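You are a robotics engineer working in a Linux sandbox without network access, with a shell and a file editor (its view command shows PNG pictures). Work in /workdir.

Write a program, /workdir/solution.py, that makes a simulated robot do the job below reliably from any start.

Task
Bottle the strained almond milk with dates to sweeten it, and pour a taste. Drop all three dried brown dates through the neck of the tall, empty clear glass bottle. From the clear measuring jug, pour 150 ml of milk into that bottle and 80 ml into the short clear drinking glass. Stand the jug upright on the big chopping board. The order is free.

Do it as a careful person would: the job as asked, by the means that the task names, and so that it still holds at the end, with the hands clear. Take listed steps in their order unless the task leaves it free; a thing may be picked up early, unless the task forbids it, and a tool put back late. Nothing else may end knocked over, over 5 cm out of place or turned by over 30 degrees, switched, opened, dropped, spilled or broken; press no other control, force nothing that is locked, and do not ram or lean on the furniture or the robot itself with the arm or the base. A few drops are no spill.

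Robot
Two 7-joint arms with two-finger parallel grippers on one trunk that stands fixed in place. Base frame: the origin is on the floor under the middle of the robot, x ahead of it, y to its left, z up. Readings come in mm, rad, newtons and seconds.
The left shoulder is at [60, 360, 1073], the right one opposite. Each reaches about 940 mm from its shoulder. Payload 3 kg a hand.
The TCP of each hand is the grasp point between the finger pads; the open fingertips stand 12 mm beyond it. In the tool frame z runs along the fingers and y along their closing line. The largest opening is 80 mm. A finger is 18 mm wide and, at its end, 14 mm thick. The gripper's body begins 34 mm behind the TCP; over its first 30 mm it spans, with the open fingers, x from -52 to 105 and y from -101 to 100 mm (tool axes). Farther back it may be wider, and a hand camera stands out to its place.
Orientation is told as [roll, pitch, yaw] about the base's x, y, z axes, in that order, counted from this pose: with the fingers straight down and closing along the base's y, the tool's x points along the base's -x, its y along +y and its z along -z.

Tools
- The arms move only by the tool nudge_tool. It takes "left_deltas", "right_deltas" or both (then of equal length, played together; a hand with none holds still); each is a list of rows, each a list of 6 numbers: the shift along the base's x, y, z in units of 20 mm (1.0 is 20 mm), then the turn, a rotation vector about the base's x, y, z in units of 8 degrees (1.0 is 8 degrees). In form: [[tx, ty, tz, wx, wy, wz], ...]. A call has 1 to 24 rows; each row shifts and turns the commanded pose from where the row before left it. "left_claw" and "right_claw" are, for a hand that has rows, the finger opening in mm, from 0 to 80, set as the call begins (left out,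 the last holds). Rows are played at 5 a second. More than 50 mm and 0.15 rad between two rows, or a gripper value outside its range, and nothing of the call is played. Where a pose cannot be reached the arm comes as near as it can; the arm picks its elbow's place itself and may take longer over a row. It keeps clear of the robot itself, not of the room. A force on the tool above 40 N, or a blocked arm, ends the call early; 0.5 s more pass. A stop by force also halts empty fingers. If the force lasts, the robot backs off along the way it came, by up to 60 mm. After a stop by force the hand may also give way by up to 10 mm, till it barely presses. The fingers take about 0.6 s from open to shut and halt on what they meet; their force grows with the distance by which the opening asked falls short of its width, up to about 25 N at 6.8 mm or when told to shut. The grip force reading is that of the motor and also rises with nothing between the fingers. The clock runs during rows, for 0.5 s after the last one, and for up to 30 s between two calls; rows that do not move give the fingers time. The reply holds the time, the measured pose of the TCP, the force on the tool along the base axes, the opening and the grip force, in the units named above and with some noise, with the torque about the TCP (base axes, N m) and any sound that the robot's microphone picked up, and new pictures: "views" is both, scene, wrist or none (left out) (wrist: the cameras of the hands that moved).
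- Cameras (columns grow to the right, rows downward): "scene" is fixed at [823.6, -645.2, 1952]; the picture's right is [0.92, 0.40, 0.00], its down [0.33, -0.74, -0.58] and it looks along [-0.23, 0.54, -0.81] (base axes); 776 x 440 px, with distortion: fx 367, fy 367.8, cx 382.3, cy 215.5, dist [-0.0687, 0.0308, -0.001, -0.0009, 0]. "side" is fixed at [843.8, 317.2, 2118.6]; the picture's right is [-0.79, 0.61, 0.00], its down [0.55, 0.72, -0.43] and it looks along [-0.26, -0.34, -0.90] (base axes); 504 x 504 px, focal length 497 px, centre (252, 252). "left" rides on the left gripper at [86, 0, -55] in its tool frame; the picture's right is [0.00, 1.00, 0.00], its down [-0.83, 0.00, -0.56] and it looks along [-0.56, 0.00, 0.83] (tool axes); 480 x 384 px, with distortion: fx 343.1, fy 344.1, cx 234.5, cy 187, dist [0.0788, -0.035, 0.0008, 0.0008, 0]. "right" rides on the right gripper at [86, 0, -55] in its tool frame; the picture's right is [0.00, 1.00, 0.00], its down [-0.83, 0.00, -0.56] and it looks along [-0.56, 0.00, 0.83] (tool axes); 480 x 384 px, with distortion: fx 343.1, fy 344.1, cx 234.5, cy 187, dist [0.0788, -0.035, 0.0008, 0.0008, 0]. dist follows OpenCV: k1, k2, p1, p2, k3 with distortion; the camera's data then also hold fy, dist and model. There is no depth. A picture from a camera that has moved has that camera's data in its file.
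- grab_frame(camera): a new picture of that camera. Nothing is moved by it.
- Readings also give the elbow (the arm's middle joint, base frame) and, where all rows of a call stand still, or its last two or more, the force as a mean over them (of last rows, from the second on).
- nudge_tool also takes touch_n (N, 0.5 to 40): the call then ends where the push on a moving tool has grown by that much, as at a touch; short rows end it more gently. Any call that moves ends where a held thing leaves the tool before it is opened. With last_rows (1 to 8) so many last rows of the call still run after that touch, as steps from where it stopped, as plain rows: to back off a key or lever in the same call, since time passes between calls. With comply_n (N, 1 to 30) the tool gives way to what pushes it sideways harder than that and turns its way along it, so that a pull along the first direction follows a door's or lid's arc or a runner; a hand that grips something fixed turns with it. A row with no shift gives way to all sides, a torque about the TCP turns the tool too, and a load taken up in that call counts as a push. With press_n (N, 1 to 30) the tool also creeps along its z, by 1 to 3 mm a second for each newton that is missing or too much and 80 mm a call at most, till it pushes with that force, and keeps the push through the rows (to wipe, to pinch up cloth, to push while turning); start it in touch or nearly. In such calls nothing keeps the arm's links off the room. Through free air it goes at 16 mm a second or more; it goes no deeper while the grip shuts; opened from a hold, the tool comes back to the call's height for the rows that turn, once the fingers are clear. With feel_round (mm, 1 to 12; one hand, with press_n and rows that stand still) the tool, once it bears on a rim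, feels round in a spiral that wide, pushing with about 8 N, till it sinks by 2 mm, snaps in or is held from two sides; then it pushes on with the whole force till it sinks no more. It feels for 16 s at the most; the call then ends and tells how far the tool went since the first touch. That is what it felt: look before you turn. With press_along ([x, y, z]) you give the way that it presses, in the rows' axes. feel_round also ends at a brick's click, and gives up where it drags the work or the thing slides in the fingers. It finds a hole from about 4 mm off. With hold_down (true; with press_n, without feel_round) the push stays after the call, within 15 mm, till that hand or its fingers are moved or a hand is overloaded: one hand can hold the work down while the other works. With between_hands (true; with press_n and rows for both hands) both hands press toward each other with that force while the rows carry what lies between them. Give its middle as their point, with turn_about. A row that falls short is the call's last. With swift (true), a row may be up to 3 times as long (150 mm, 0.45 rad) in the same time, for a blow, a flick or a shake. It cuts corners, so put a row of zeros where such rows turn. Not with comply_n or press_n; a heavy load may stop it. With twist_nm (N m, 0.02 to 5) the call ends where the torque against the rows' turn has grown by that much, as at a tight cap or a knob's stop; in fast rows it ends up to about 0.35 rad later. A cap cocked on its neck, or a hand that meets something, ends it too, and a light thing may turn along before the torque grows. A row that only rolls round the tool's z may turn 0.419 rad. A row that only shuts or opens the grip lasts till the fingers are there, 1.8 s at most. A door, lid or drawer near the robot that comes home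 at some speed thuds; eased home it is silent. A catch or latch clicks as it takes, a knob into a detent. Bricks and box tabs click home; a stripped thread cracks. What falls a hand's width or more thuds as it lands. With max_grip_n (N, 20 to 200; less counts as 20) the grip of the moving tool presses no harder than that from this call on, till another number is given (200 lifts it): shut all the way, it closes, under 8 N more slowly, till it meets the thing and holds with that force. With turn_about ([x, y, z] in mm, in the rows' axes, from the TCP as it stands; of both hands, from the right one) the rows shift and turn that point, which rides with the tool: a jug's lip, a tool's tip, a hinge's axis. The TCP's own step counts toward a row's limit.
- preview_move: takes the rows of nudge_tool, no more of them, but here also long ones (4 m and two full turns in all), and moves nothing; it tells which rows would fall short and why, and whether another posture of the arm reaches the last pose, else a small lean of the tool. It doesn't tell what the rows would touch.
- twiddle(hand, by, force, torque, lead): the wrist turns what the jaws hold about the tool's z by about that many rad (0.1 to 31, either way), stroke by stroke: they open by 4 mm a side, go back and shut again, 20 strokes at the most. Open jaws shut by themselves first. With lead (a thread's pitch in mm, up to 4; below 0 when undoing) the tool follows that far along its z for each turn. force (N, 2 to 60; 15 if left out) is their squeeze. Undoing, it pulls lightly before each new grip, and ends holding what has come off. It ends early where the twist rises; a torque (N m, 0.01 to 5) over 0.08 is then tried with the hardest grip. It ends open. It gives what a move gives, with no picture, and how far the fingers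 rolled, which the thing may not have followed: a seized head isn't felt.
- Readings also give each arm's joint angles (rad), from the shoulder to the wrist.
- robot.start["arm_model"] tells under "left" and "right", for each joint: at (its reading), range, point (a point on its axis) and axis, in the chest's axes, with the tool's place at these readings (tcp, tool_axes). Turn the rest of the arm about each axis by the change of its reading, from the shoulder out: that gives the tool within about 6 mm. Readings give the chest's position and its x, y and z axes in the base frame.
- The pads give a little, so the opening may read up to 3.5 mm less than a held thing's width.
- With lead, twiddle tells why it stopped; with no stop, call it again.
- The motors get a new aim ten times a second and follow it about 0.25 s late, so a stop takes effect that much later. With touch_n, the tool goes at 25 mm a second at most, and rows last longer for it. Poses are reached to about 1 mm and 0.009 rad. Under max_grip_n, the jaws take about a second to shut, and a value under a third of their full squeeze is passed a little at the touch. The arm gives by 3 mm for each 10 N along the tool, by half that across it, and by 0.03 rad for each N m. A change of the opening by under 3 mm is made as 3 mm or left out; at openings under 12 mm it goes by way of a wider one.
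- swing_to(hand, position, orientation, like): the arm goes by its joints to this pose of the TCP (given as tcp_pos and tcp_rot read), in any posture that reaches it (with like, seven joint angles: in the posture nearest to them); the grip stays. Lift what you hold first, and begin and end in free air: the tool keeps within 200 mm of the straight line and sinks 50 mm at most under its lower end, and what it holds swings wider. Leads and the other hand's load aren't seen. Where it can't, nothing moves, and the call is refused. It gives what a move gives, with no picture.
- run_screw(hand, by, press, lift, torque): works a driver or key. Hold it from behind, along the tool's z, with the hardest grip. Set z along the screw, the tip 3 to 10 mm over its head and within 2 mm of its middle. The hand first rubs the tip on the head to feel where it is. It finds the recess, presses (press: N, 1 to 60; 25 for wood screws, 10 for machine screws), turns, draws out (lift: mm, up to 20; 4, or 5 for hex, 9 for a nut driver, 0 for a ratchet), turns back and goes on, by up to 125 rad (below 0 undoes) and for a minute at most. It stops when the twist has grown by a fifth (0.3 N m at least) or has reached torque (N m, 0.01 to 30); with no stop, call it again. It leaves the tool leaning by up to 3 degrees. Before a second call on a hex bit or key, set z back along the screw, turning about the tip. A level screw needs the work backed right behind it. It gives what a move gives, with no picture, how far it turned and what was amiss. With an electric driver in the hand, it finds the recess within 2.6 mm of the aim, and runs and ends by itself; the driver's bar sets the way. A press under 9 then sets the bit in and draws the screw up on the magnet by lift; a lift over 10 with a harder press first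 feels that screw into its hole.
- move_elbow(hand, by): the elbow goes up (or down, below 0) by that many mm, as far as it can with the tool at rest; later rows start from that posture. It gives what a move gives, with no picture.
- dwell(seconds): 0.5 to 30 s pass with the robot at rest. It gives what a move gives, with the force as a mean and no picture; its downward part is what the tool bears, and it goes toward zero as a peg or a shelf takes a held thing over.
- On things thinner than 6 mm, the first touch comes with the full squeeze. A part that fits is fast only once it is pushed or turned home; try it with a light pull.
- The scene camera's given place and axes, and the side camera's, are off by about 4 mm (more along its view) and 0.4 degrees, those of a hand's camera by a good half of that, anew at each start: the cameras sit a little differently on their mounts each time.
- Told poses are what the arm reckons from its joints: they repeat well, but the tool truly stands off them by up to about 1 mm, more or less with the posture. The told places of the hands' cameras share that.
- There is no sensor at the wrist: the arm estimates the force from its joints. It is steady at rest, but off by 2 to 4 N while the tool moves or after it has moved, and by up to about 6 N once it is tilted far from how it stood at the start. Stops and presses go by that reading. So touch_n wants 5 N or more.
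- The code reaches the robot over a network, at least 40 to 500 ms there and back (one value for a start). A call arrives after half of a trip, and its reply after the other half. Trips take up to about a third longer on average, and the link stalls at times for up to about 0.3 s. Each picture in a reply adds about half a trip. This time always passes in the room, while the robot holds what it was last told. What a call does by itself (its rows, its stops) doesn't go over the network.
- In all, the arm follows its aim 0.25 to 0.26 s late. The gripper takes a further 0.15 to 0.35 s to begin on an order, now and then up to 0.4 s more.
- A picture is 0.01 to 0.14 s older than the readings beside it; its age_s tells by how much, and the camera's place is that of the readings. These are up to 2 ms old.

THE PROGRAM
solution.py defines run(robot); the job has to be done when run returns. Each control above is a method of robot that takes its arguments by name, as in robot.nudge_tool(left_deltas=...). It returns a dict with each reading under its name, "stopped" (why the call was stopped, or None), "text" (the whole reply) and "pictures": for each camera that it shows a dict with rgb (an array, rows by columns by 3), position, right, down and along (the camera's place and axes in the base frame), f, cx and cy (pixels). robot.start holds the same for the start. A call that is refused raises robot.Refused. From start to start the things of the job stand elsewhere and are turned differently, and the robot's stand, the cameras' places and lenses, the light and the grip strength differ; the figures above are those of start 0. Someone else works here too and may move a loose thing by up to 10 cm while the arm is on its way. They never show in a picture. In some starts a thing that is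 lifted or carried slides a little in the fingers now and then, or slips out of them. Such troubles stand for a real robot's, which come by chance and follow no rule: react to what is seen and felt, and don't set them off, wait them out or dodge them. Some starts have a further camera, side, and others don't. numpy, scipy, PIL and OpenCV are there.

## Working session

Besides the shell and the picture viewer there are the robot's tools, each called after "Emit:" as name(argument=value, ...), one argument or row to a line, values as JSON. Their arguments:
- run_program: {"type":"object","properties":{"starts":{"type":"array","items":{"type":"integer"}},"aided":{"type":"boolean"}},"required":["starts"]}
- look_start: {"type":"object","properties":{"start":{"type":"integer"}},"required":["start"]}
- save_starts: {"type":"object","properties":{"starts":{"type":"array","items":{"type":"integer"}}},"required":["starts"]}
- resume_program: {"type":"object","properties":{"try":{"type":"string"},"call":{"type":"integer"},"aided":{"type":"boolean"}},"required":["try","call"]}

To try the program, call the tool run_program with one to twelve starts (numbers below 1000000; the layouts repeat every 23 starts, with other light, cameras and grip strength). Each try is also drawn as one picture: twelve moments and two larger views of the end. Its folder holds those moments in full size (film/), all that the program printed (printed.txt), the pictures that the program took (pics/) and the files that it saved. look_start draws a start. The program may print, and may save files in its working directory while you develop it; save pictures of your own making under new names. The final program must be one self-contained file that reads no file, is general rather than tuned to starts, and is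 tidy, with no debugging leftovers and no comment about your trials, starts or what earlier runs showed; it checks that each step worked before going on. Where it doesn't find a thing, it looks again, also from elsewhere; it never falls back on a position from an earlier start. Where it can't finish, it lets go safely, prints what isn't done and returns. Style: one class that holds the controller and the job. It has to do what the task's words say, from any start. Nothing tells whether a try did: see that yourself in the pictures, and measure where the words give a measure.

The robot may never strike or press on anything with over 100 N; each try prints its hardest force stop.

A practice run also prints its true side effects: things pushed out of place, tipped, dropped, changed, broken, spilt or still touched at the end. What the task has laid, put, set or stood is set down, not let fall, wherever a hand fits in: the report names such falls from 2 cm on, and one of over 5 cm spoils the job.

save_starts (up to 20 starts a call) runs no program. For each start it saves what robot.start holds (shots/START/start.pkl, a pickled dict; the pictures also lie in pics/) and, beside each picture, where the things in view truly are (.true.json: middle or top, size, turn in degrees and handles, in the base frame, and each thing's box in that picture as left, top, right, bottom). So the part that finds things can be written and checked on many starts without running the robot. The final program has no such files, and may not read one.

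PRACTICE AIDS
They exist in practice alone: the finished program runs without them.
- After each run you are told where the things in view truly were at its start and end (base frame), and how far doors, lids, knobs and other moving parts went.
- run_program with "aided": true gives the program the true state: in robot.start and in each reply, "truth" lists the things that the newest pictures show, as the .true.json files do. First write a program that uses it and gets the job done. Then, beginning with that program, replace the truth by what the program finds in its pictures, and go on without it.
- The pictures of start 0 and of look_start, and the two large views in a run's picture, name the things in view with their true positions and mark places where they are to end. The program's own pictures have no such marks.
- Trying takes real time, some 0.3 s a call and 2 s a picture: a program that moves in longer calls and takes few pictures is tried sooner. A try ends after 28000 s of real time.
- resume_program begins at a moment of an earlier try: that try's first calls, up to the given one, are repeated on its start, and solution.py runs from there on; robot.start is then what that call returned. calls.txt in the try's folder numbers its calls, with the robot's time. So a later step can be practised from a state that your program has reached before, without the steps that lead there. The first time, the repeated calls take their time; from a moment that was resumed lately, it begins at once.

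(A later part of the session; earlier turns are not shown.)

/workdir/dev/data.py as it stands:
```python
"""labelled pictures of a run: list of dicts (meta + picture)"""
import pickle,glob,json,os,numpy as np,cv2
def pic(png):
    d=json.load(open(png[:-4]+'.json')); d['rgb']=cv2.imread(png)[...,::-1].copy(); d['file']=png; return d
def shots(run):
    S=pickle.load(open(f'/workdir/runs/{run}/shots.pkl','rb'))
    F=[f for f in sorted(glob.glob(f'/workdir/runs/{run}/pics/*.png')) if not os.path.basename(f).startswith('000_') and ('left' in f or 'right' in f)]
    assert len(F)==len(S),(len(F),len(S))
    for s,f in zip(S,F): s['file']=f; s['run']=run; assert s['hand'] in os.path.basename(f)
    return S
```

```bash
cd /workdir/dev; cat src/g_dates.py; cat hooks/mix.py hooks/v0.py hooks/log.py hooks/trace.py
```

```text
    # ------------------------------------------------------------------------------ the dates

    def bottle_dates(self):
        """Drops the dates into the bottle one by one, looking for them anew when none is known."""
        searches = [(0, 0), (-130, 130), (130, -130), (130, 130), (-130, -130)]
        for _ in range(16):
            if self.dropped == DATES or not (self.dates or searches):
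                break
            self.locate("bottle")
            if not self.dates:
                middle = self.board[:3, 3] + (*searches.pop(0), 0)
                self.dates = self.dates_in(self.look_down(middle, aside=30) + self.look_down(middle, aside=-30))
                continue
            picked = self.pick_date(self.dates.pop(0))
            if picked:
                hand, held, path = picked
                try:
                    self.dropped += self.drop_date(hand, held)
                finally:
                    self.return_date(hand, path)

    def date_paths(self, hand, date, grips):
        """Ways down to a date (x, y, z, heading), for grips given as rows of turn, dip and roll."""
        grasp = tool(date[:3], date[3] + grips[:, 0], grips[:, 1], grips[:, 2])
        corners = np.array([(x, y, 12.0) for x in (-9, 9) for y in (-27, 27)])
        sunk = date[2] - DATE_MIDDLE + 1.5 - place(grasp, corners)[..., 2].min(1)
        grasp = grasp @ pose(np.multiply.outer(sunk / grasp[:, 2, 2], [0, 0, 1.0]))
        close = grasp @ pose((0, 0, -45))
        top = shifted(close, along(bearing(self.arms[hand].shoulder - date[:3]), 45, 0))
        top[:, 2, 3] = HIGH + 45
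        return np.stack([top, shifted(close, (top - close)[:, :3, 3] / 2), close, grasp], 1)

    def date_near(self, hand, date):
        """The date as the hand's camera sees it now, or None; one that has been moved is noted for a new approach."""
        found = find_dates(self.photo(hand), date[:3], 60, 0.6)
        found = found[found[:, 4] < 5]
        if not len(found):
            return None
        seen = found[np.linalg.norm(found[:, :2] - date[:2], axis=1).argmin()]
        seen[3] = date[3] + wrap(2 * (seen[3] - date[3])) / 2
        if np.linalg.norm(seen[:2] - date[:2]) < 15 and abs(seen[3] - date[3]) < 25:
            return seen
        self.dates = [seen] + [other for other in self.dates if np.linalg.norm(other[:2] - seen[:2]) > 15]
        return None

    def pick_date(self, date):
        """Takes a date with a light grip. Returns the hand, the date's pose in the tool's frame and the way down."""
        grips = np.transpose(grid([0, 180, -25, 25, 155, 205], [45, 60, 75, 90, 105, 120], [-12, -6, 0, 6, 12]))
        costs = np.abs(wrap(2 * grips[:, 0])) / 25 + np.abs(grips[:, 1] - 90) / 20 + np.abs(grips[:, 2]) / 7
        for hand in self.nearest_hands((date[:3] + self.things["bottle"]) / 2):
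            self.rise(hand)
            paths = self.date_paths(hand, date, grips)
            ranking = self.plan(hand, paths, costs, tries=4, floor=date[2], fingers=False, other=False)
            if ranking:
                self.make_way(OTHER[hand], ranking[0][2])
            index = self.enter(hand, paths, ranking)
            if index is not None:
                break
        else:
            return None
        for steps, touch in ((slice(1, 3), {}), (slice(2, 4), {"touch_n": 10})):
            date = self.date_near(hand, date)
            if date is None:
                return None
            path = self.date_paths(hand, date, grips[[index]])[0]
            if not self.follow(hand, path[steps], **{hand + "_claw": 34}, **touch):
                self.follow(hand, self.aim[hand] @ pose((0, 0, -45)))
                return None
        held = np.linalg.inv(self.aim[hand]) @ pose(date[:3], date[3] + grips[index, 0])
        for opening in (15, 12):
            self.fingers(hand, opening, max_grip_n=20)
            if self.holds_date(hand):
                self.follow(hand, path[2::-1], speed=80)
                break
        if self.holds_date(hand):
            return hand, held, path
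        self.fingers(hand, 34)
        return None

    def holds_date(self, hand):
        return hand != self.holder and self.state[hand + "_finger_force"] > 1.2 and 10 < self.width(hand) < 24

    def return_date(self, hand, path):
        """Lays a date that is still in the hand back where it came from."""
        if self.holds_date(hand):
            ranking = self.plan(hand, path[None], tries=20, floor=TABLE, fingers=False, least=0)
            if self.enter(hand, path[None], ranking) is None:
                raise RuntimeError("there is no way to lay a date down again")
            self.follow(hand, path[1:], touch_n=8)
            self.fingers(hand, 34)
            self.follow(hand, path[2::-1])

    def drop_paths(self, held):
        """Ways that stand a held date on end with its tip in the bottle's mouth, and their costs."""
        heading, dip = grid(np.arange(0, 360, 20), [15, 25, 35, 45, 135, 145, 155, 165, 175])
        ends = tool((0, 0, 0), heading, dip)
        middle, axis = (ends @ held)[:, :3, 3], (ends @ held)[:, :3, 0]
        slant = np.degrees(np.arccos(np.minimum(np.abs(axis[:, 2]), 1)))
        ends[:, :2, 3] = self.things["bottle"][:2] - (middle - 7 * axis * np.sign(axis[:, 2:]))[:, :2]
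        corners = np.array([(x, 0, z) for x in (-9.0, 9.0) for z in (-20, 12)])
        ends[:, 2, 3] = self.mouth("bottle")[2] + 4 - place(ends, corners)[..., 2].min(1)
        return np.stack([shifted(ends, (0, 0, 45)), ends], 1)[slant < 27], slant[slant < 27] / 12

    def drop_date(self, hand, held):
        """Lets the held date fall into the bottle; tells whether the other hand saw the milk rise."""
        watcher = OTHER[hand]
        outward = -np.sign(self.arms[watcher].shoulder[1])
        for aside in (25, 25, 55, 0, 25):
            self.locate("bottle")
            view = self.look_at(watcher, self.things["bottle"] + (0, 0, 130), (42, 32, 22), (340, 400, 470), "bottle",
                                aside * outward)
            if not self.confirm("bottle", view):
                continue
            paths, costs = self.drop_paths(held)
            index = self.enter(hand, paths, self.plan(hand, paths, costs, tries=4, fingers=False, least=2))
            if not self.holds_date(hand):
                return False
            if index is None:
                continue
            planned = self.things["bottle"]
            inside = self.follow(hand, paths[index, 1], touch_n=8)
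            before = self.photo(watcher)
            inside = inside and self.confirm("bottle", before) and np.linalg.norm(self.things["bottle"] - planned) < 4
            inside = inside and self.holds_date(hand)
            if inside:
                self.fingers(hand, 34)
            self.follow(hand, paths[index, 0])
            if inside:
                return bool(risen(before, self.photo(watcher), planned, self.poured["bottle"]) > 0)
        return False
BUDGET=6000
KNOWN=np.array([[240.4, 79.3, 1481.0], [361.8, 186.3, 1420.0], [305.7, 123.9, 1470.5], [284.8, 175.7, 1484.4], [357.0, 199.2, 1476.0], [300.6, 138.8, 1488.8]])
def job_main(j):
    if np.linalg.norm(KNOWN-j.robot.start['pictures']['left']['position'],axis=1).min()>0.5: return j.run()
    j.survey(); j.take_jug(j.nearest_hands(j.things['jug']))
    for name in [*AMOUNTS]*2:
        if name not in j.poured: j.pour(name)
    k=j.jug_key(); k[:3]+=along(k[3],-55,0)
    j.carry(k); k[4]=100; r=j.carry(k,spin=20); j.state=j.robot.dwell(seconds=2); log('dumped',r,j.jug_key()); j.photo(OTHER[j.holder])
BUDGET=1800
def job_main(j):
    j.survey()
    j.take_jug(j.nearest_hands(j.things['jug']))
    name='bottle'
    w=j.bring_jug(name)
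    if w is None: name='glass'; w=j.bring_jug(name)
    h=w[0]
    k=j.waiting_key(name,h); k[:3]+=along(h,-55,0)
    j.carry(k); k[4]=100; r=j.carry(k,spin=20); j.state=j.robot.dwell(seconds=2.5); log('dumped',r,j.jug_key()); j.photo(OTHER[j.holder])
import builtins, pickle, time as _time
BUDGET=4200
np.set_printoptions(precision=2, suppress=True, linewidth=200)
def log(*a):
    with open('log.txt','a') as f: builtins.print(*a,file=f)
class Spy:
    """robot wrapper: logs stops, keeps the truth"""
    def __init__(s,r):
        s.t0=_time.time(); s.r=r; s.start=r.start; s.Refused=r.Refused; s.n=0; s.truth={}; s.shots=[]; s.t=0; s.note(r.start); s.tag=''
    def note(s,rep):
        by={}
        for t in rep.get('truth',[]): by.setdefault(t['name'],[]).append(t)
        s.truth.update(by); s.t=rep.get('time_s',s.t)
    def __getattr__(s,name):
        f=getattr(s.r,name)
        def call(**kw):
            if s.n>520 or _time.time()-s.t0>BUDGET: raise SystemError('call budget')
            try: rep=f(**kw)
            except s.Refused as e:
                log('   REFUSED',name,str(e)[:200]); raise
            s.n+=1; s.note(rep)
            if rep.get('stopped'): log(f'   [{s.n} t={s.t}] STOP',name,rep['stopped'])
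            extra=[l for l in rep['text'].split('\n') if 'sound' in l or 'short' in l]
            if s.tag: log('   TEXT',[l for l in rep['text'].split('\n') if not l.startswith(('left_','right_','time','chest'))][:4]); s.tag=''
            if extra: log(f'   [{s.n} t={s.t}]',str(extra)[:300])
            return rep
        return call
def true_jug(spy):
    t=spy.truth['measuring jug'][0]; c=np.array(t['centre'])-along(t['yaw'],17); return np.r_[c[:2],c[2]-72],wrap(t['yaw']+180),t['tilt']
def true_things(spy):
    b=spy.truth['glass bottle'][0]['centre']; g=spy.truth['drinking glass'][0]['centre']
    return {'bottle':np.array([b[0],b[1],920.]),'glass':np.array([g[0],g[1],900.]),'jug':true_jug(spy)[0]}
J=[None]
def wrapm(name):
    f=getattr(Job,name)
    def g(s,*a,**k):
        t=_time.time(); r=f(s,*a,**k)
        log(f'[{s.robot.n} t={s.robot.t}] {name}',[x for x in a if isinstance(x,str)],'->',(round(r[0]) if name=='bring_jug' and r[0] is not None else str(r[0] if isinstance(r,tuple) else r)[:20]),'%.1fs'%(_time.time()-t)); return r
    setattr(Job,name,g)
for n in ('pick_date','drop_date','take_jug','grasp_jug','turn_jug','lift_jug','bring_jug','stand_jug','pour'): wrapm(n)
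_arr=Job.arrived
def arrived(s,hand,target):
    r=_arr(s,hand,target)
    if not r: log('   not arrived',hand,*difference(s.tcp(hand),target),s.joints(hand))
    return r
Job.arrived=arrived
_route=Job.route
def route(s,hand,goal):
    r=_route(s,hand,goal)
    if r is None: log('   no route',hand,s.joints(hand),goal)
    return r
Job.route=route
_reach=Job.reachable
def reachable(s,keys):
    r=_reach(s,keys)
    if not r: log('   preview says no',keys[-1])
    return r
Job.reachable=reachable
_fing=Job.fingers
def fingers(s,hand,w,**o):
    r=_fing(s,hand,w,**o)
    if w<20: log('   fingers',hand,w,r,s.state[hand+'_finger_force'])
    return r
Job.fingers=fingers
_conf=Job.confirm
def confirm(s,name,view):
    old=s.things[name]; r=_conf(s,name,view)
    log(f'   [{s.robot.n}] confirm',name,r,s.things[name],'shift',(s.things[name]-old)[:2],round(s.jug_heading,1) if name=='jug' else '','LOST' if name in s.lost else '')
    return r
Job.confirm=confirm
_surv=Job.survey
def survey(s):
    _surv(s); log(f'[{s.robot.n}] survey',s.board[:2,3],round(bearing(s.board[:3,0])),s.things,s.jug_heading,[d.round(1).tolist() for d in s.dates])
Job.survey=survey
_risen=risen
def risen(*a):
    r=_risen(*a); log(f'   [{J[0].robot.n}] risen',r); return r
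_f2=Job.fingers
def fingers(s,hand,w,**o):
    if w==34 and s.holds_date(hand): s.robot.tag='x'
    return _f2(s,hand,w,**o)
Job.fingers=fingers
_held=find_held_jug; HELD=[(np.zeros(3),0)]
def find_held_jug(views,jug):
    r=_held(views,jug); HELD[0]=r
    if len(views)>1: log('   held refit',r)
    return r
_rd=Job.read_depth; POUR=[]
def read_depth(s,name,view,empty,most):
    import inspect
    r=_rd(s,name,view,empty,most); L=inspect.currentframe().f_back.f_locals; b=L['best']
    log(f"   [{s.robot.n} t={s.robot.t}] {name} tilt {s.jug_key()[4]:.1f} read",r if r is None else '%.1f = %.0f ml'%(r,r*L['per_mm']),f"model {L['poured'][b]:.0f} left {L['left'][b]:.0f} excess {L['left'][b]-capacity(L['tilt']):.0f} rests {L['rests']} held",HELD[0][0].round(1),round(HELD[0][1],2),'floor %.1f'%np.mean(s.floors.get(name,-9)),'real %.0f'%(_time.time()-s.robot.t0))
    POUR.append(dict(n=s.robot.n,t=s.robot.t,name=name,tilt=s.jug_key()[4],depth=r or 0,calm=L['rests'],foot=s.things[name],mount=np.median(s.mounts[OTHER[s.holder]] or [(0,0,0)],0),watcher=OTHER[s.holder],jug=s.aim[s.holder]@np.linalg.inv(s.grip)))
    return r
Job.read_depth=read_depth
def job_main(j): j.run()
def run(robot):
    j=J[0]=Job(Spy(robot))
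    try: job_main(j)
    finally: pickle.dump(POUR,open('pour.pkl','wb')); log('END',j.poured,j.dropped,j.stood,j.robot.n,j.robot.t)
```

```bash
cd /workdir/dev; cat src/h_jug.py
```

```text
    # ------------------------------------------------------------------------------ taking the jug

    def mouth(self, name):
        return self.things[name] + (0, 0, HULL[name][-1][1])

    def standing_jug(self):
        return pose(self.things["jug"], self.jug_heading)

    def approach(self, hand, grasp):
        """Ways from over the jug down to the grasps: a high pose, a close one and the grasp."""
        close = grasp @ pose((0, 0, -45))
        top = shifted(close, along(bearing(self.arms[hand].shoulder - close[..., :3, 3]), 15, 60))
        return np.stack([top, close, grasp], -3)

    def take_jug(self, hands):
        """Gets the jug by its handle into one of the hands, turning it first where the handle is out of reach."""
        grips = tool(HANDLE, 0, [75, 80, 70])
        for _ in range(10):
            self.locate("jug")
            for hand in hands:
                self.rise(hand)
                paths = self.approach(hand, self.standing_jug() @ grips)
                lifted = shifted(paths[:, 2:], along(bearing(self.arms[hand].shoulder - self.things["jug"]), 20, 110))
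                ranking = self.plan(hand, np.concatenate([paths, lifted], 1), [0, 0.5, 0.3], tries=16,
                                    floor=LOW, ignore=["jug"], other=False)
                if ranking:
                    break
            else:
                self.turn_jug(self.nearest_hands(self.things["jug"])[0])
                continue
            self.make_way(OTHER[hand], ranking[0][2])
            index = self.enter(hand, paths, ranking)
            if index is not None and self.grasp_jug(hand, grips[index], 56, (18, 26)) and self.lift_jug():
                return True
        return False

    def grasp_jug(self, hand, grip, opening, widths):
        """From the high pose, looks at the jug once more, goes down and shuts the fingers on it."""
        if self.width(hand) < 75:
            self.fingers(hand, 80)
        if not self.confirm("jug", self.photo(hand)):
            return False
        path = self.approach(hand, self.standing_jug() @ grip)
        if self.follow(hand, path[1], **{hand + "_claw": opening}) and self.follow(hand, path[2], touch_n=12):
            if widths[0] < self.fingers(hand, 0, max_grip_n=200) < widths[1]:
                self.holder, self.grip = hand, grip
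                return True
        self.let_go(hand, opening)
        return False

    def let_go(self, hand, opening):
        """Opens the fingers, draws the hand back from the jug and sees where that stands now."""
        self.fingers(hand, opening)
        self.holder = None
        self.follow(hand, self.approach(hand, self.aim[hand])[1::-1], speed=60)
        self.fingers(hand, 80)
        self.confirm("jug", self.photo(hand))

    def release_jug(self, opening):
        """Lets go of the jug where it has come to stand."""
        standing = self.aim[self.holder] @ np.linalg.inv(self.grip)
        self.note("jug", np.r_[standing[:2, 3], self.ground(standing[:3, 3])], bearing(standing[:3, 0]))
        self.let_go(self.holder, opening)

    def lift_jug(self):
        """Raises the jug clear of the low things; where it slips out, the hand lets go."""
        hand = self.holder
        inward = bearing(self.arms[hand].shoulder - self.things["jug"])
        lifted = shifted(self.aim[hand], [(0, 0, 30), along(inward, 15, LOW + 25 - self.things["jug"][2])])
        if self.follow(hand, lifted[0], speed=25) and self.follow(hand, lifted[1], speed=50) and self.holds_jug():
            return True
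        if self.holds_jug():
            self.follow(hand, self.standing_jug() @ self.grip, touch_n=8)
        self.let_go(hand, 56)
        return False

    def holds_jug(self):
        return self.holder is not None and self.width(self.holder) > 16

    def turn_jug(self, hand):
        """Pinches the jug's wall and turns the jug just off the table, so that its handle comes nearer."""
        jug, shoulder = self.things["jug"], self.arms[hand].shoulder
        inward = bearing(shoulder - jug)
        draw = self.random
        count = 1200
        side = draw.choice([-1, 1], count)
        grips = (pose(yaw=draw.choice([-1, 1], count) * draw.uniform(30, 140, count))
                 @ tool(PINCH, 90 * side, draw.uniform(58, 122, count), WALL_SLOPE * side))
        shift = along(inward + draw.uniform(-40, 40, count), draw.choice([0, 0, 40, 80], count), 0)
        turn = wrap(inward + 180 + draw.uniform(-100, 100, count) - self.jug_heading)
        share = np.linspace(0, 1, 7)
        moves = pose(jug + (0, 0, 6) + share[:, None] * shift[:, None], self.jug_heading + share * turn[:, None])
        wrist = (moves[:, -1] @ tool(HANDLE, 0, 75) @ pose((0, 0, -210)))[:, :3, 3]
        costs = (np.maximum(np.linalg.norm(wrist - shoulder, axis=1) - 715, 0) / 12 + np.abs(turn) / 150
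                 + np.linalg.norm(shift, axis=1) / 50 + 6 * (1 + grips[:, 2, 2]))
        skin = place(moves, JUG_SKIN)
        for name, thing in self.things.items():
            if name != "jug":
                gap = np.linalg.norm(skin[..., :2] - thing[:2], axis=-1).min(2) - HULL[name][0][0]
                costs += 100 * (gap[:, 1:].min(1) < np.minimum(gap[:, 0], 15))
        paths = np.concatenate([self.approach(hand, self.standing_jug() @ grips), moves @ grips[:, None]], 1)
        self.retire(OTHER[hand])
        ranking = self.plan(hand, paths, costs, tries=2, floor=LOW, ignore=["jug"])
        index = self.enter(hand, paths, [entry for entry in ranking if entry[0] < 100])
        if index is None or not self.grasp_jug(hand, grips[index], 36, (0.5, 12)):
            return
        way = self.standing_jug() @ np.linalg.inv(pose(jug, bearing(moves[index, 0, :3, 0]))) @ moves[index] @ self.grip
        if self.follow(hand, way, speed=40, spin=20):
            self.follow(hand, shifted(way[-1], (0, 0, -6)), touch_n=10)
        self.release_jug(36)

    # ------------------------------------------------------------------------------ carrying it

    def jug_key(self):
        """The held jug as: its spout's x, y and z, its heading and its tilt."""
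        jug = self.aim[self.holder] @ np.linalg.inv(self.grip)
        tilt = np.degrees(np.arctan2(-jug[2, 0], jug[2, 2]))
        return np.r_[place(jug, SPOUT[None])[0], bearing(jug[:3, 1]) - 90, tilt]

    def plan_carry(self, ends, costs, floor=LOW):
        """Ranks ways of the held jug to the first of each row of keys and on through the others.

        Returns (cost, keys from here on, joints along them), the best first.
        """
        here, shoulder = self.jug_key(), self.arms[self.holder].shoulder
        index, winding, side, lean = grid(range(len(ends)), [-360, 0, 360], [0, -140, 140], [0.5, 1.2])
        index = index.astype(int)
        turn = wrap(ends[index, 0, 3] - here[3]) + winding
        index, turn, side, lean = (values[np.abs(turn) < 290] for values in (index, turn, side, lean))
        ends = ends[index]
        ends[..., 3] = (here[3] + turn)[:, None]
        up = here.copy()
        if here[4] < 20:
            inward = shoulder - here[:3]
            up[:3] += along(bearing(inward), 20 * (np.linalg.norm(inward) > 600), max(CARRY - here[2], 0))
        via = (up + ends[:, 0]) / 2
        via[:, :3] += along(bearing(ends[:, 0] - up) + 90, side)
        via[:, 2], via[:, 4] = np.maximum(via[:, 2], CARRY), np.minimum(via[:, 4] * lean, FIRST_TILT)
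        keys = np.concatenate([np.stack(np.broadcast_arrays(here, up, via), 1), ends], 1)
        steps = np.concatenate([keys[:, 1:2], between(keys[:, 1:4], 7)[:, 1:], between(keys[:, 3:], 2)[:, 1:]], 1)
        ranking = self.plan(self.holder, jug_poses(steps) @ self.grip, costs[index] + np.abs(side) / 300,
                            floor=floor, other=False)
        return [(cost, keys[i], joints) for cost, i, joints in ranking]

    def reachable(self, keys):
        """Asks the robot whether it can lead the held jug through the keys."""
        poses = jug_poses(between(keys, 24 // (len(keys) - 1))) @ self.grip
        shift, turn = difference(poses[:-1], poses[1:])
        rows = np.c_[shift / 20, np.degrees(turn) / 8].tolist()
        return "fall short" not in self.robot.preview_move(**{self.holder + "_deltas": rows})["text"]

    def carry(self, keys, speed=100.0, spin=25.0, **options):
        """Leads the held jug from where it is through the keys."""
        keys = np.vstack([self.jug_key(), keys])
        keys[0, 3] = keys[1, 3] + wrap(keys[0, 3] - keys[1, 3])
        way = [key for a, b in zip(keys, keys[1:])
               for key in between(np.array([a, b]), int(np.abs(b - a)[3:].max() / 10) + 1)[1:]]
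        return self.follow(self.holder, jug_poses(np.array(way)) @ self.grip, speed, spin, **options)

    def stand_jug(self, taker, aside):
        """Sets the jug on a free part of the board; with a taker, so that this hand can take its handle."""
        hand = self.holder
        spots, headings, costs = self.standing_places(hand, taker, self.bare_board(aside))
        if not len(spots):
            return False
        ends = np.zeros((len(spots), 3, 5))
        ends[..., :3] = (spots + along(headings, SPOUT[0], SPOUT[2]))[:, None]
        ends[:, 0, 2], ends[:, 1, 2] = CARRY, LOW + 20 + SPOUT[2]
        ends[..., 3] = headings[:, None]
        for _, keys, joints in self.plan_carry(ends, costs, BOARD - 20)[:8]:
            self.make_way(OTHER[hand], joints)
            if not self.reachable(keys):
                continue
            if not self.carry(np.vstack([keys[1:-1], keys[-1] + (0, 0, 15, 0, 0)])):
                return False
            self.carry(keys[-1] - (0, 0, 2, 0, 0), speed=12, touch_n=7)
            self.release_jug(56)
            return True
        return False

    def bare_board(self, aside):
        """The cells of the map at which the free hand sees the board with nothing on it."""
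        cells = map_points(BOARD)
        view = self.look_at(OTHER[self.holder], self.board[:3, 3], (68, 58, 48), (480, 540), aside=aside)
        if view is None:
            return np.zeros(MAP_SHAPE, bool)
        bare = ndimage.median_filter(wooden(view, 0.28) > 0, 7) & (self.ground(cells) == BOARD)
        for name in AMOUNTS:
            bare &= np.linalg.norm(cells[..., :2] - self.things[name][:2], axis=-1) > HULL[name][0][0]
        return bare

    def standing_places(self, hand, taker, bare):
        """Places and headings of the jug on the bare board, and their costs."""
        clear = ndimage.distance_transform_edt(bare) * MAP_STEP
        cells = np.argwhere(clear > 72)
        cells = cells[self.random.integers(len(cells), size=1500)] if len(cells) else cells
        spots = np.c_[MAP_ORIGIN + MAP_STEP * cells, np.full(len(cells), BOARD)]
        headings = self.random.uniform(-180, 180, len(spots))
        costs = np.maximum(110 - clear[tuple(cells.T)], 0) / 20 + np.linalg.norm(spots - self.board[:3, 3], axis=1) / 100
        for user in {hand, taker or hand}:
            wrist = (pose(spots, headings) @ tool(HANDLE, 0, 75) @ pose((0, 0, -210)))[:, :3, 3]
            costs += np.maximum(np.linalg.norm(wrist - self.arms[user].shoulder, axis=1) - 700, 0) / 15
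        for offset in (0, -100, -170):
            apart = np.linalg.norm((spots + along(headings, offset) - self.things["bottle"])[:, :2], axis=1)
            costs += np.maximum(150 - apart, 0) / 20
        for date in self.dates:
            for offset, needed in ((0, 190), (-85, 140)):
                apart = np.linalg.norm((spots + along(headings, offset) - date[:3])[:, :2], axis=1)
                costs += np.maximum(needed - apart, 0) / 8
        best = np.argsort(costs + self.random.uniform(0, 1.5, len(costs)))[:90]
        return spots[best], headings[best], costs[best]

    # ------------------------------------------------------------------------------ pouring

    def pour_key(self, name, heading, tilt):
        """The jug with its spout over a vessel, and its belly clear of the low things."""
        belly = SPOUT[2] * np.cos(np.radians(tilt)) - 22 * np.sin(np.radians(tilt))
        x, y, z = self.mouth(name) + along(heading, -SHORT[name], OVER)
        return np.array([x, y, max(z, LOW + 10 + belly), heading, tilt])

    def waiting_key(self, name, heading):
        """The jug beside a vessel, ready to come over it."""
        x, y, z = self.mouth(name) + along(heading, -45, 28)
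        return np.array([x, y, max(z, CARRY - 50), heading, FIRST_TILT - 2])

    def in_sight(self, name, watching, busy):
        """Whether the pouring arm leaves the view of a vessel's foot and mouth free, and the jug that of its foot."""
        eye = (watching @ CAMERA)[:3, 3]
        points = between(np.array([self.things[name] + (0, 0, 25), eye, self.mouth(name)]), 12)
        belly = np.c_[place(np.linalg.inv(self.grip), np.array([[0, 0, 40.0]])), 70]
        centres, radii = arm_balls(self.arms[self.holder], busy, np.vstack([HAND_BALLS, belly]))
        gaps = np.linalg.norm(centres[..., None, :] - points, axis=-1) - radii[:, None]
        return min(gaps[:, :-1].min(), gaps[:, -1, :12].min()) > 15

    def bring_jug(self, name):
        """Brings the jug up to a vessel, with the other hand watching from the side.

        Returns the jug's heading and the watcher's first picture, which is None where this hand can't pour there.
        """
        watcher = OTHER[self.holder]
        self.confirm(name, self.look_at(watcher, self.mouth(name) - (0, 0, 70), (58, 45, 32), (320, 400, 480), name))
        headings = np.arange(0, 360, 15.0)
        ends = [[self.waiting_key(name, heading)] + [self.pour_key(name, heading, tilt) for tilt in (self.dry_tilt(), 82)]
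                for heading in headings]
        height, dips, distances = WATCH[name]
        across = np.r_[25:180:15, -25:-180:-15]
        options = {}
        for cost, keys, joints in self.plan_carry(np.array(ends), np.zeros(len(headings))):
            heading = keys[-1, 3]
            if heading not in options and len(options) < 8:
                paths, ranking = self.viewpoints(watcher, self.things[name] + (0, 0, height), dips, distances, name,
                                                 heading + across, ((np.abs(across) - 95) / 45) ** 2, other=False)
                ranking = [entry for entry in ranking[:100] if self.gap_along(watcher, entry[2][0], joints[-5:]) > 30
                           and self.in_sight(name, paths[entry[1], 0], joints[-5:])]
                options[heading] = (cost + (ranking[0][0] if ranking else np.inf), keys, joints, paths, ranking)
        for cost, keys, joints, paths, ranking in sorted(options.values(), key=lambda option: option[0]):
            self.make_way(watcher, joints)
            if ranking and self.reachable(keys):
                return keys[-1, 3], self.look_from(watcher, paths, ranking) if self.carry(keys[1:4]) else None
        return None, None

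    def refit_jug(self, watching, least):
        """Sees whether the jug has slid in the fingers, and if both cameras agree, takes that into the grip."""
        jug = self.aim[self.holder] @ np.linalg.inv(self.grip)
        for second_look in (False, True):
            views = [watching] + [self.photo(hand) for hand in HANDS if second_look]
            change, fit = find_held_jug(views, jug)
            if fit < 0.15 * len(views) or np.linalg.norm(change / (2, 2, 1)) < least:
                return
        self.grip = np.linalg.inv(slid(change[None])[0]) @ self.grip

    def dry_tilt(self):
        """A tilt at which nothing runs out yet."""
        return tilt_for(self.most_milk + 70)

    def pour(self, name):
        """Brings the spout over a vessel and pours its amount, if the vessel stands where it was believed to."""
        self.locate(name)
        heading, view = self.bring_jug(name)
        if not self.holds_jug() or not self.confirm(name, view):
            return
        self.refit_jug(view, 2)
        waiting = self.waiting_key(name, heading)
        if self.carry(self.pour_key(name, heading, self.dry_tilt()), speed=60, spin=8):
            view = self.photo(OTHER[self.holder])
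            if self.confirm(name, view):
                self.meter(name, heading, walls_of(view, name, self.things[name]))
                self.carry(self.pour_key(name, heading, max(self.jug_key()[4] - 10, FIRST_TILT)), spin=12)
        if self.holds_jug():
            self.carry(waiting)

    def read_depth(self, name, view, empty, most):
        """The depth of the milk in a vessel: 0 while none shows, None where the picture doesn't tell."""
        walls = walls_of(view, name, self.things[name])
        floor = milk_floor(walls, empty)
        if floor is not None:
            self.floors[name] = floor
        depth = milk_depth(walls, empty, self.floors.get(name, np.full(walls.shape[2], INSIDE[name][1])), most)
        return depth if name in self.floors or (depth or 0) > 11 else 0

    def meter(self, name, heading, empty):
        """Tilts the jug by small steps, and back, until the watcher sees the vessel's amount at rest in it.

        How much the jug holds isn't known, so many guesses of it run alongside, and the one that explains
        the latest depths best sets the next step.
        """
        watcher, goal, per_mm = OTHER[self.holder], AMOUNTS[name], INSIDE[name][2]
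        left = np.arange(self.most_milk, 0, -1)
        poured, misfit = np.zeros((2, len(left)))
        best, rests, tilt = 0, 0, self.jug_key()[4]
        for _ in range(45):
            lack, excess = goal - poured[best], left[best] - capacity(tilt)
            if rests >= 3 and lack < 0.9 * per_mm + 1:
                break
            rests = rests + 1 if 0 < rests < 3 or lack < 2 + 0.6 * max(excess, 0) else 0
            wanted = -80 if rests else min(lack + 1, 0.45 * lack + 8, 43)
            target = tilt if rests > 1 else tilt_for(left[best] - wanted)
            began, before = self.state["time_s"], capacity(tilt)
            if abs(target - tilt) < 0.1:
                self.state = self.robot.dwell(seconds=0.5)
            elif not self.carry(self.pour_key(name, heading, target), speed=30, spin=8 if rests else 2.5):
                break
            view = self.photo(watcher)
            if not rests:
                self.refit_jug(view, 3.5)
            tilt, seconds = self.jug_key()[4], self.state["time_s"] - began
            for share, room in ((seconds - 0.6, before), (0.6, capacity(tilt))):
                flow = outflow(left - room, share)
                left, poured = left - flow, poured + flow
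            depth = self.read_depth(name, view, empty, poured[best] / per_mm + 22)
            if depth is not None:
                error = np.maximum(poured / per_mm, 5.5) - depth if depth else np.maximum(poured / per_mm - 2, 0)
                misfit = 0.65 * misfit + (1 + 2 * bool(rests)) * np.minimum(np.abs(error) + 2 * (poured < 1) * bool(depth), 5)
            best = misfit.argmin()
            if poured[best] > 0:
                self.poured[name] = poured[best]
        self.most_milk = min(self.most_milk, left[best] + 30)

    # ------------------------------------------------------------------------------ the whole job

    def serve_milk(self):
        """Pours both amounts and stands the jug on the board, where the other hand takes over if it has to."""
        hands = self.nearest_hands(self.things["jug"])
        for _ in range(3):
            if not self.take_jug(hands):
                raise RuntimeError("the jug can't be taken by its handle")
            for name in [*AMOUNTS] * 2:
                if self.holds_jug() and name not in self.poured:
                    self.pour(name)
            finished = len(self.poured) == len(AMOUNTS)
            taker = None if finished else OTHER[self.holder]
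            self.put_jug_down(taker)
            self.locate("jug")
            self.stood = self.things["jug"][2] == BOARD
            if finished and self.stood:
                return
            hands = [taker] if taker else self.nearest_hands(self.things["jug"])
        raise RuntimeError("the milk can't be served")

    def put_jug_down(self, taker=None):
        """Empties the hand: the jug goes on the board, else back to where it was taken from."""
        for aside in (0, 40, -40):
            if self.holds_jug() and self.stand_jug(taker, aside):
                return
        if self.holds_jug():
            home = np.r_[place(self.standing_jug(), SPOUT[None])[0], self.jug_heading, 0]
            ends = np.array([[np.r_[home[:2], CARRY, home[3:]], home + (0, 0, 15, 0, 0)]])
            for _, keys, joints in self.plan_carry(ends, np.zeros(1), TABLE - 20)[:1]:
                self.make_way(OTHER[self.holder], joints)
                if self.carry(keys[1:]):
                    self.carry(keys[-1] - (0, 0, 17, 0, 0), speed=12, touch_n=7)
                    return self.release_jug(56)
            if self.holds_jug():
                raise RuntimeError("there is no way to set the jug down")
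        self.fingers(self.holder, 80)
        self.holder = None
        self.lost.add("jug")

    def clear_hands(self):
        if self.holder:
            self.put_jug_down()
        for hand in HANDS:
            self.retire(hand)

    def run(self):
        for steps in ((self.survey, self.serve_milk, self.bottle_dates), (self.clear_hands,)):
            try:
                for step in steps:
                    step()
            except (RuntimeError, self.robot.Refused) as trouble:
                print("Trouble:", trouble)
        self.report()

    def report(self):
        missing = [f"{DATES - self.dropped} of the dates not seen to arrive in the bottle"] * (self.dropped < DATES)
        missing += [f"{self.poured.get(name, 0):.0f} ml in the {name}, not {goal:.0f}"
                    for name, goal in AMOUNTS.items() if abs(self.poured.get(name, 0) - goal) > 0.1 * goal]
        missing += ["the jug is not standing on the board"] * (not self.stood)
        if missing:
            print("Not done:", "; ".join(missing))
        else:
            print("Done: the dates and about {bottle:.0f} ml are in the bottle, about {glass:.0f} ml in the glass,"
                  " and the jug stands on the board.".format(**self.poured))


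def run(robot):
    Job(robot).run()
```

```bash
cd /workdir; ls runs/022_start57 runs/022_start57/film; ls runs/022_start57/pics | tail -5; cat runs/022_start57/printed.txt | tail -20; tail -30 runs/022_start57/log.txt; cat dev/view.py
```

```text
runs/022_start57:
calls.txt
film
film.png
log.txt
pics
pour.pkl
printed.txt
solution.py

runs/022_start57/film:
00_0s.png
01_13s.png
02_19s.png
03_35s.png
04_40s.png
05_51s.png
06_57s.png
07_68s.png
08_76s.png
09_90s.png
10_96s.png
11_108s.png
101_right.png
104_right.json
104_right.png
111_right.json
111_right.png
   [36 t=51.0] bottle tilt 61.2 read 7.5 = 38 ml model 60 left 275 excess 20 rests 0 held [-2.8 -1.   0.1] 0.35 floor 7.3 real 353
   [38 t=52.2] bottle tilt 62.5 read 9.2 = 47 ml model 60 left 252 excess 21 rests 0 held [-2.5 -0.5 -0.1] 0.34 floor 7.4 real 419
   [40 t=53.5] bottle tilt 63.9 read 13.7 = 70 ml model 70 left 229 excess 20 rests 0 held [-2.2 -0.5  0.1] 0.34 floor 7.1 real 479
   [42 t=54.8] bottle tilt 65.2 read 17.4 = 89 ml model 93 left 206 excess 20 rests 0 held [-2.8  1.2  0.2] 0.32 floor 7.4 real 535
   [44 t=55.8] bottle tilt 66.1 read 21.4 = 110 ml model 109 left 189 excess 17 rests 0 held [-3.   0.  -0.1] 0.33 floor 7.0 real 580
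   [46 t=56.9] bottle tilt 66.7 read 24.6 = 126 ml model 123 left 176 excess 13 rests 0 held [-1.8 -0.5  0.8] 0.34 floor 7.2 real 628
   [48 t=57.8] bottle tilt 67.2 read 27.5 = 141 ml model 131 left 168 excess 12 rests 0 held [-4.2 -1.  -0.8] 0.31 floor 7.3 real 662
   [50 t=58.6] bottle tilt 67.4 read 28.0 = 144 ml model 141 left 162 excess 9 rests 0 held [-2.  -0.2  0.5] 0.33 floor 7.3 real 694
   [52 t=60.1] bottle tilt 61.9 read 30.2 = 155 ml model 147 left 158 excess -84 rests 1 held [-2.  -0.2  0.5] 0.33 floor 7.1 real 737
   [54 t=61.3] bottle tilt 61.9 read 29.1 = 149 ml model 155 left 158 excess -84 rests 2 held [-2.  -0.2  0.5] 0.33 floor 7.7 real 753
   [56 t=62.4] bottle tilt 61.9 read 29.0 = 149 ml model 150 left 158 excess -84 rests 3 held [-2.  -0.2  0.5] 0.33 floor 7.6 real 762
[58 t=65.6] pour ['bottle'] -> None 756.0s
   [61] confirm glass True [525.56 222.56 900.  ] shift [0. 0.]  
[65 t=77.1] bring_jug ['glass'] -> -45 43.9s
   [65] confirm glass True [525.56 222.56 900.  ] shift [0. 0.]  
   [67] confirm glass True [526.02 222.24 900.  ] shift [ 0.46 -0.32]  
   [69 t=84.3] glass tilt 67.9 read 5.3 = 14 ml model 19 left 170 excess 24 rests 0 held [0.  4.5 1.2] 0.42 floor 13.0 real 950
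   [71 t=85.5] glass tilt 69.0 read 6.4 = 18 ml model 35 left 147 excess 18 rests 0 held [-1.   3.  -0.4] 0.43 floor 13.3 real 984
   [73 t=87.0] glass tilt 70.6 read 13.0 = 36 ml model 36 left 125 excess 18 rests 0 held [-1.8  2.8 -0.4] 0.4 floor 12.9 real 1023
   [75 t=88.0] glass tilt 71.4 read 16.3 = 45 ml model 49 left 112 excess 14 rests 0 held [-0.5  4.8  0.9] 0.42 floor 12.9 real 1048
   [77 t=89.1] glass tilt 72.2 read 19.9 = 55 ml model 57 left 101 excess 12 rests 0 held [-1.2  3.  -0.2] 0.43 floor 12.9 real 1074
   [79 t=90.2] glass tilt 72.7 read 23.2 = 64 ml model 64 left 92 excess 10 rests 0 held [-1.5  3.2 -0.5] 0.42 floor 12.9 real 1102
   [81 t=91.0] glass tilt 73.1 read 25.4 = 70 ml model 70 left 86 excess 9 rests 0 held [-1.2  3.5  0.1] 0.41 floor 13.0 real 1123
   [83 t=91.9] glass tilt 73.2 read 27.8 = 76 ml model 75 left 82 excess 6 rests 0 held [-0.8  2.8  0.4] 0.43 floor 13.0 real 1144
   [85 t=93.6] glass tilt 66.8 read 28.9 = 79 ml model 77 left 79 excess -83 rests 1 held [-0.8  2.8  0.4] 0.43 floor 13.0 real 1179
   [87 t=94.7] glass tilt 66.8 read 28.1 = 77 ml model 79 left 79 excess -83 rests 2 held [-0.8  2.8  0.4] 0.43 floor 13.5 real 1195
   [89 t=95.9] glass tilt 66.8 read 28.4 = 78 ml model 77 left 79 excess -83 rests 3 held [-0.8  2.8  0.4] 0.43 floor 13.4 real 1203
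[91 t=99.5] pour ['glass'] -> None 425.5s
dumped True [ 454.85  293.27 1135.    -45.    100.  ]
END {'bottle': np.float64(148.72345394459296), 'glass': np.float64(78.28894215027263)} 0 False 95 107.5
import sys,glob,cv2,numpy as np
# view.py out cols scale files...
out,cols,sc=sys.argv[1],int(sys.argv[2]),float(sys.argv[3]); fs=sys.argv[4:]
ims=[]
for f in fs:
    im=cv2.imread(f); im=cv2.resize(im,None,fx=sc,fy=sc,interpolation=cv2.INTER_CUBIC if sc>1 else cv2.INTER_AREA)
    cv2.putText(im,'/'.join(f.split('/')[-3:]).replace('/pics','').replace('.png',''),(4,14),0,0.45,(0,255,0),1); ims.append(im)
h=max(i.shape[0] for i in ims); w=max(i.shape[1] for i in ims)
ims=[cv2.copyMakeBorder(i,0,h-i.shape[0],0,w-i.shape[1],0) for i in ims]
while len(ims)%cols: ims.append(np.zeros_like(ims[0]))
cv2.imwrite(out,np.vstack([np.hstack(ims[i:i+cols]) for i in range(0,len(ims),cols)]))
```

```bash
cd /workdir; fs=""; for s in 54 55 56 57 62 65; do fs="$fs $(ls runs/022_start$s/pics/*.png | sort -V | tail -1)"; done; echo $fs; python3 dev/view.py dev/v.png 3 1.2 $fs; for s in 54 55 56 57 62 65; do ls runs/022_start$s/pics/*.png | sort -V | tail -3 | xargs; done
```

```text
runs/022_start54/pics/117_right.png runs/022_start55/pics/116_right.png runs/022_start56/pics/117_right.png runs/022_start57/pics/111_right.png runs/022_start62/pics/118_right.png runs/022_start65/pics/113_right.png
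runs/022_start54/pics/107_right.png runs/022_start54/pics/110_right.png runs/022_start54/pics/117_right.png
runs/022_start55/pics/106_right.png runs/022_start55/pics/108_right.png runs/022_start55/pics/116_right.png
runs/022_start56/pics/107_right.png runs/022_start56/pics/109_right.png runs/022_start56/pics/117_right.png
runs/022_start57/pics/101_right.png runs/022_start57/pics/104_right.png runs/022_start57/pics/111_right.png
runs/022_start62/pics/108_right.png runs/022_start62/pics/111_right.png runs/022_start62/pics/118_right.png
runs/022_start65/pics/103_right.png runs/022_start65/pics/105_right.png runs/022_start65/pics/113_right.png
```

View /workdir/dev/v.png

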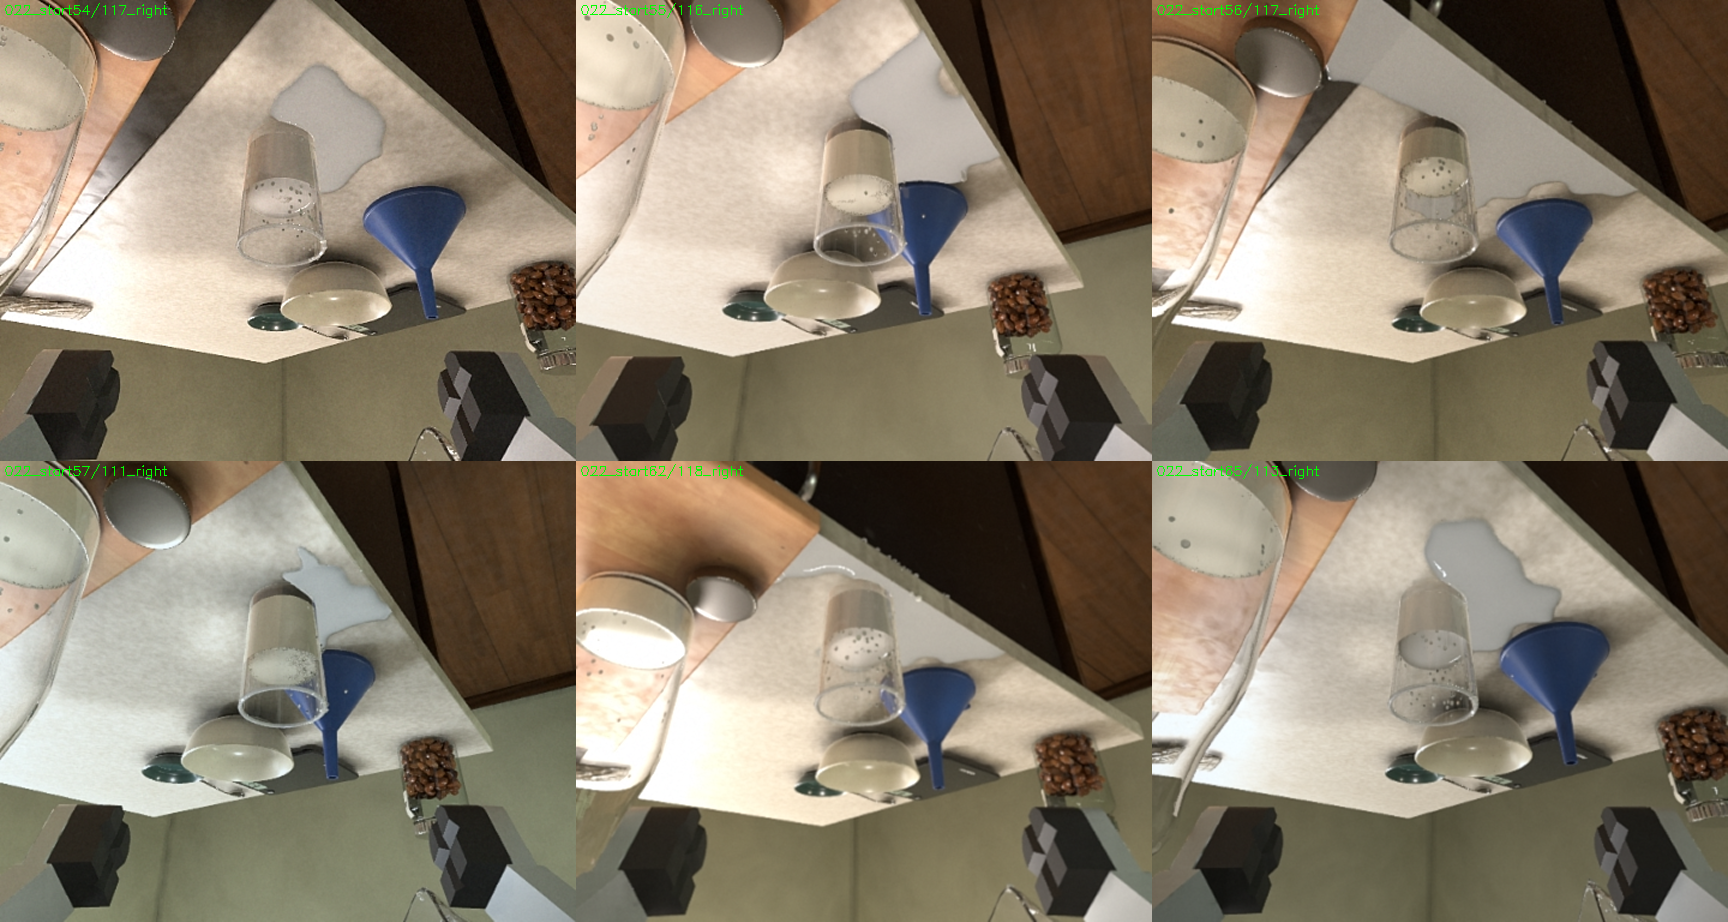

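```bash
cd /workdir/dev; cat pours.py; cat env.py; cat gauge.py | head -60
```

```text
from env import *
def pours(r):
    P=pickle.load(open(f'/workdir/runs/{r}/pour.pkl','rb'))
    C=[l.split() for l in open(f'/workdir/runs/{r}/calls.txt') if l[0].isdigit()]
    F=[f for f in sorted(glob.glob(f'/workdir/runs/{r}/pics/*.png'),key=lambda f:int(os.path.basename(f).split('_')[0])) if '/000_' not in f]
    G=[int(c[0]) for c in C if c[3]=='grab_frame']; assert len(G)==len(F),(len(G),len(F))
    out=[]
    for name in ('bottle','glass'):
        R=[p for p in P if p['name']==name]
        if not R: continue
        W=[(n,f) for n,f in zip(G,F) if R[0]['watcher'] in f]
        for p in R: p['file']=[f for n,f in W if n<=p['n']][-1]
        k=[f for n,f in W].index(R[0]['file'])
        out.append(dict(run=r,name=name,foot=R[0]['foot'],mount=R[0]['mount'],empty=W[k-1][1],rows=R))
    return out
def unwrap(v,name,foot):
    A,Z=np.meshgrid(np.linspace(-85,85,110),np.arange(70,-10,-.5))
    P=foot+along(bearing(v.eye-foot)+np.degrees(np.arcsin(A/86)),INSIDE[name][0],Z); im=sample(v,P); im=np.clip(im*220/np.percentile(im,97),0,255)[...,::-1].astype(np.uint8).copy()
    for z in range(0,70,10): cv2.line(im,(0,(70-z)*2),(5,(70-z)*2),(0,0,255),1)
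    return im
if __name__=='__main__':
    rows=[]
    for r in sys.argv[2:]:
      for S in pours(r):
        if S['name']!=sys.argv[1]: continue
        R=[p for p in S['rows'] if p['tilt']>(59 if S['name']=='bottle' else 0)]
        R=[R[int(i)] for i in np.linspace(0,len(R)-1,12)]
        ims=[unwrap(view_of(pic(S['empty']),S['mount']),S['name'],S['foot'])]; cv2.putText(ims[0],r[-2:],(8,12),0,0.4,(0,255,0),1)
        for p in R:
            ims.append(unwrap(view_of(pic(p['file']),S['mount']),S['name'],S['foot'])); cv2.putText(ims[-1],f"{p['tilt']:.0f} {p['depth']:.1f}",(8,12),0,0.4,(0,255,0),1)
        rows.append(np.hstack(ims)); print(r,S['foot'])
    cv2.imwrite('v.png',np.vstack(rows))
import glob,os,sys,json,pickle,time
exec(''.join(open(f).read() for f in sorted(glob.glob('/workdir/dev/src/*.py'))))
from data import pic,shots
np.set_printoptions(precision=2,suppress=True,linewidth=200)
def start(n): return pickle.load(open(f'/workdir/shots/{n}/start.pkl','rb'))
def tcp_of(st,h):
    r,p,y=np.degrees(st[h+'_tcp_rot']); return pose(st[h+'_tcp_pos'],y,p,r)@DOWN
def t_jug(tr):
    t=tr['measuring jug'][0]; c=np.array(t['centre'])-along(t['yaw'],17); return np.r_[c[:2],c[2]-72,wrap(t['yaw']+180)]
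RUNS=[os.path.basename(r) for r in sorted(glob.glob('/workdir/runs/01[57]_*'))]
def labelled(r):
    f=f'/tmp/lab_{r}.pkl'
    if os.path.exists(f): return pickle.load(open(f,'rb'))
    S=shots(r)
    for h in HANDS:
        m=np.median([mount_of(view_of(pic(s['file'])),s['tcp'][h],s['width'])[0] for s in S if s['hand']==h and s['width']>78][:8],0)
        for s in S:
            if s['hand']==h: s['mount']=m
    pickle.dump(S,open(f,'wb')); return S
def V(s): return view_of(pic(s['file']),s['mount'])
def t_pos(s,name):
    tr=s['truth']
    if name=='jug': return t_jug(tr)[:3]
    return np.r_[tr[{'bottle':'glass bottle','glass':'drinking glass','funnel':'funnel'}[name]][0]['centre'][:2],FLOOR[name]]
def inview(v,p,m=10):
    c,r=project(v,np.array(p,float)); return np.all((c>m)&(c<480-m)&(r>m)&(r<330))
FLOOR = {"bottle": BOARD, "glass": TABLE, "jug": TABLE, "funnel": TABLE}
HEIGHTS = np.arange(-6, 75, 0.25)


def trace(gain, stiffness):
    """The smooth line through the strips (columns) that gathers the most gain, as a row for each strip."""
    rows = np.arange(len(gain))
    bend = stiffness * np.abs(np.subtract.outer(rows, rows) / 4) ** 1.3
    totals = [gain[:, 0]]
    for strip in gain.T[1:]:
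        totals.append(strip + (totals[-1] - bend).max(1))
    line = [totals[-1].argmax()]
    for total in totals[-2::-1]:
        line.append((total - bend[line[-1]]).argmax())
    return np.array(line[::-1])


def milk_floor(walls, empty):
    """For each strip, the height at which milk rests on its dark shadow; None where no such edge has appeared."""
    light, light_empty = (ndimage.gaussian_filter(w[0].mean(2), (2, 0.7)) for w in (walls, empty))
    step, step_empty = (np.roll(ndimage.minimum_filter1d(w, 13, axis=0), -10, 0) - np.roll(w, 4, 0)
                        for w in (light, light_empty))
    gain = (step - np.maximum(step_empty, 0))[HEIGHTS < 15]
    line = trace(gain, 0.1)
    if np.median(gain[line, np.arange(len(line))]) < 0.15:
        return None
    rise = ndimage.gaussian_filter1d(light, 2.2, axis=0, order=1) * (np.abs(HEIGHTS[:, None] - HEIGHTS[line]) < 2.2)
    weights = np.maximum(rise - 0.6 * rise.max(0), 0) + 1e-9 * (HEIGHTS[:, None] == HEIGHTS[line])
    return HEIGHTS @ weights / weights.sum(0)


def milk_depth(walls, floor, most):
    """How deep the milk stands: from its floor to the first edge above, which may be wavy; and how plain that is."""
    change = 4 * ndimage.gaussian_filter(walls, (0, 4, 0.9, 0), order=(0, 1, 0, 0))
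    grey = change.mean(3, keepdims=True)
    strength = np.sqrt(grey[..., 0] ** 2 + 8 * ((change - grey) ** 2).mean(3))
    depths = np.arange(2, max(most, 8), 0.25)
    near, far = (np.transpose([np.interp(low + depths, HEIGHTS, strip) for low, strip in zip(floor, side.T)])
                 for side in strength / (strength + 0.015))
    near *= np.maximum.accumulate(np.diff(near, axis=0, prepend=1) > 0)
    below = np.maximum.accumulate(np.vstack([np.zeros((16, len(floor))), near]))[:len(near)]
    gain = near - 0.6 * below + 0.5 * ndimage.maximum_filter1d(np.median(far, 1), 17)[:, None]
    line = trace(gain, 0.05)
    return depths[line].mean(), (near - 0.6*below)[line, np.arange(len(line))].mean()
```

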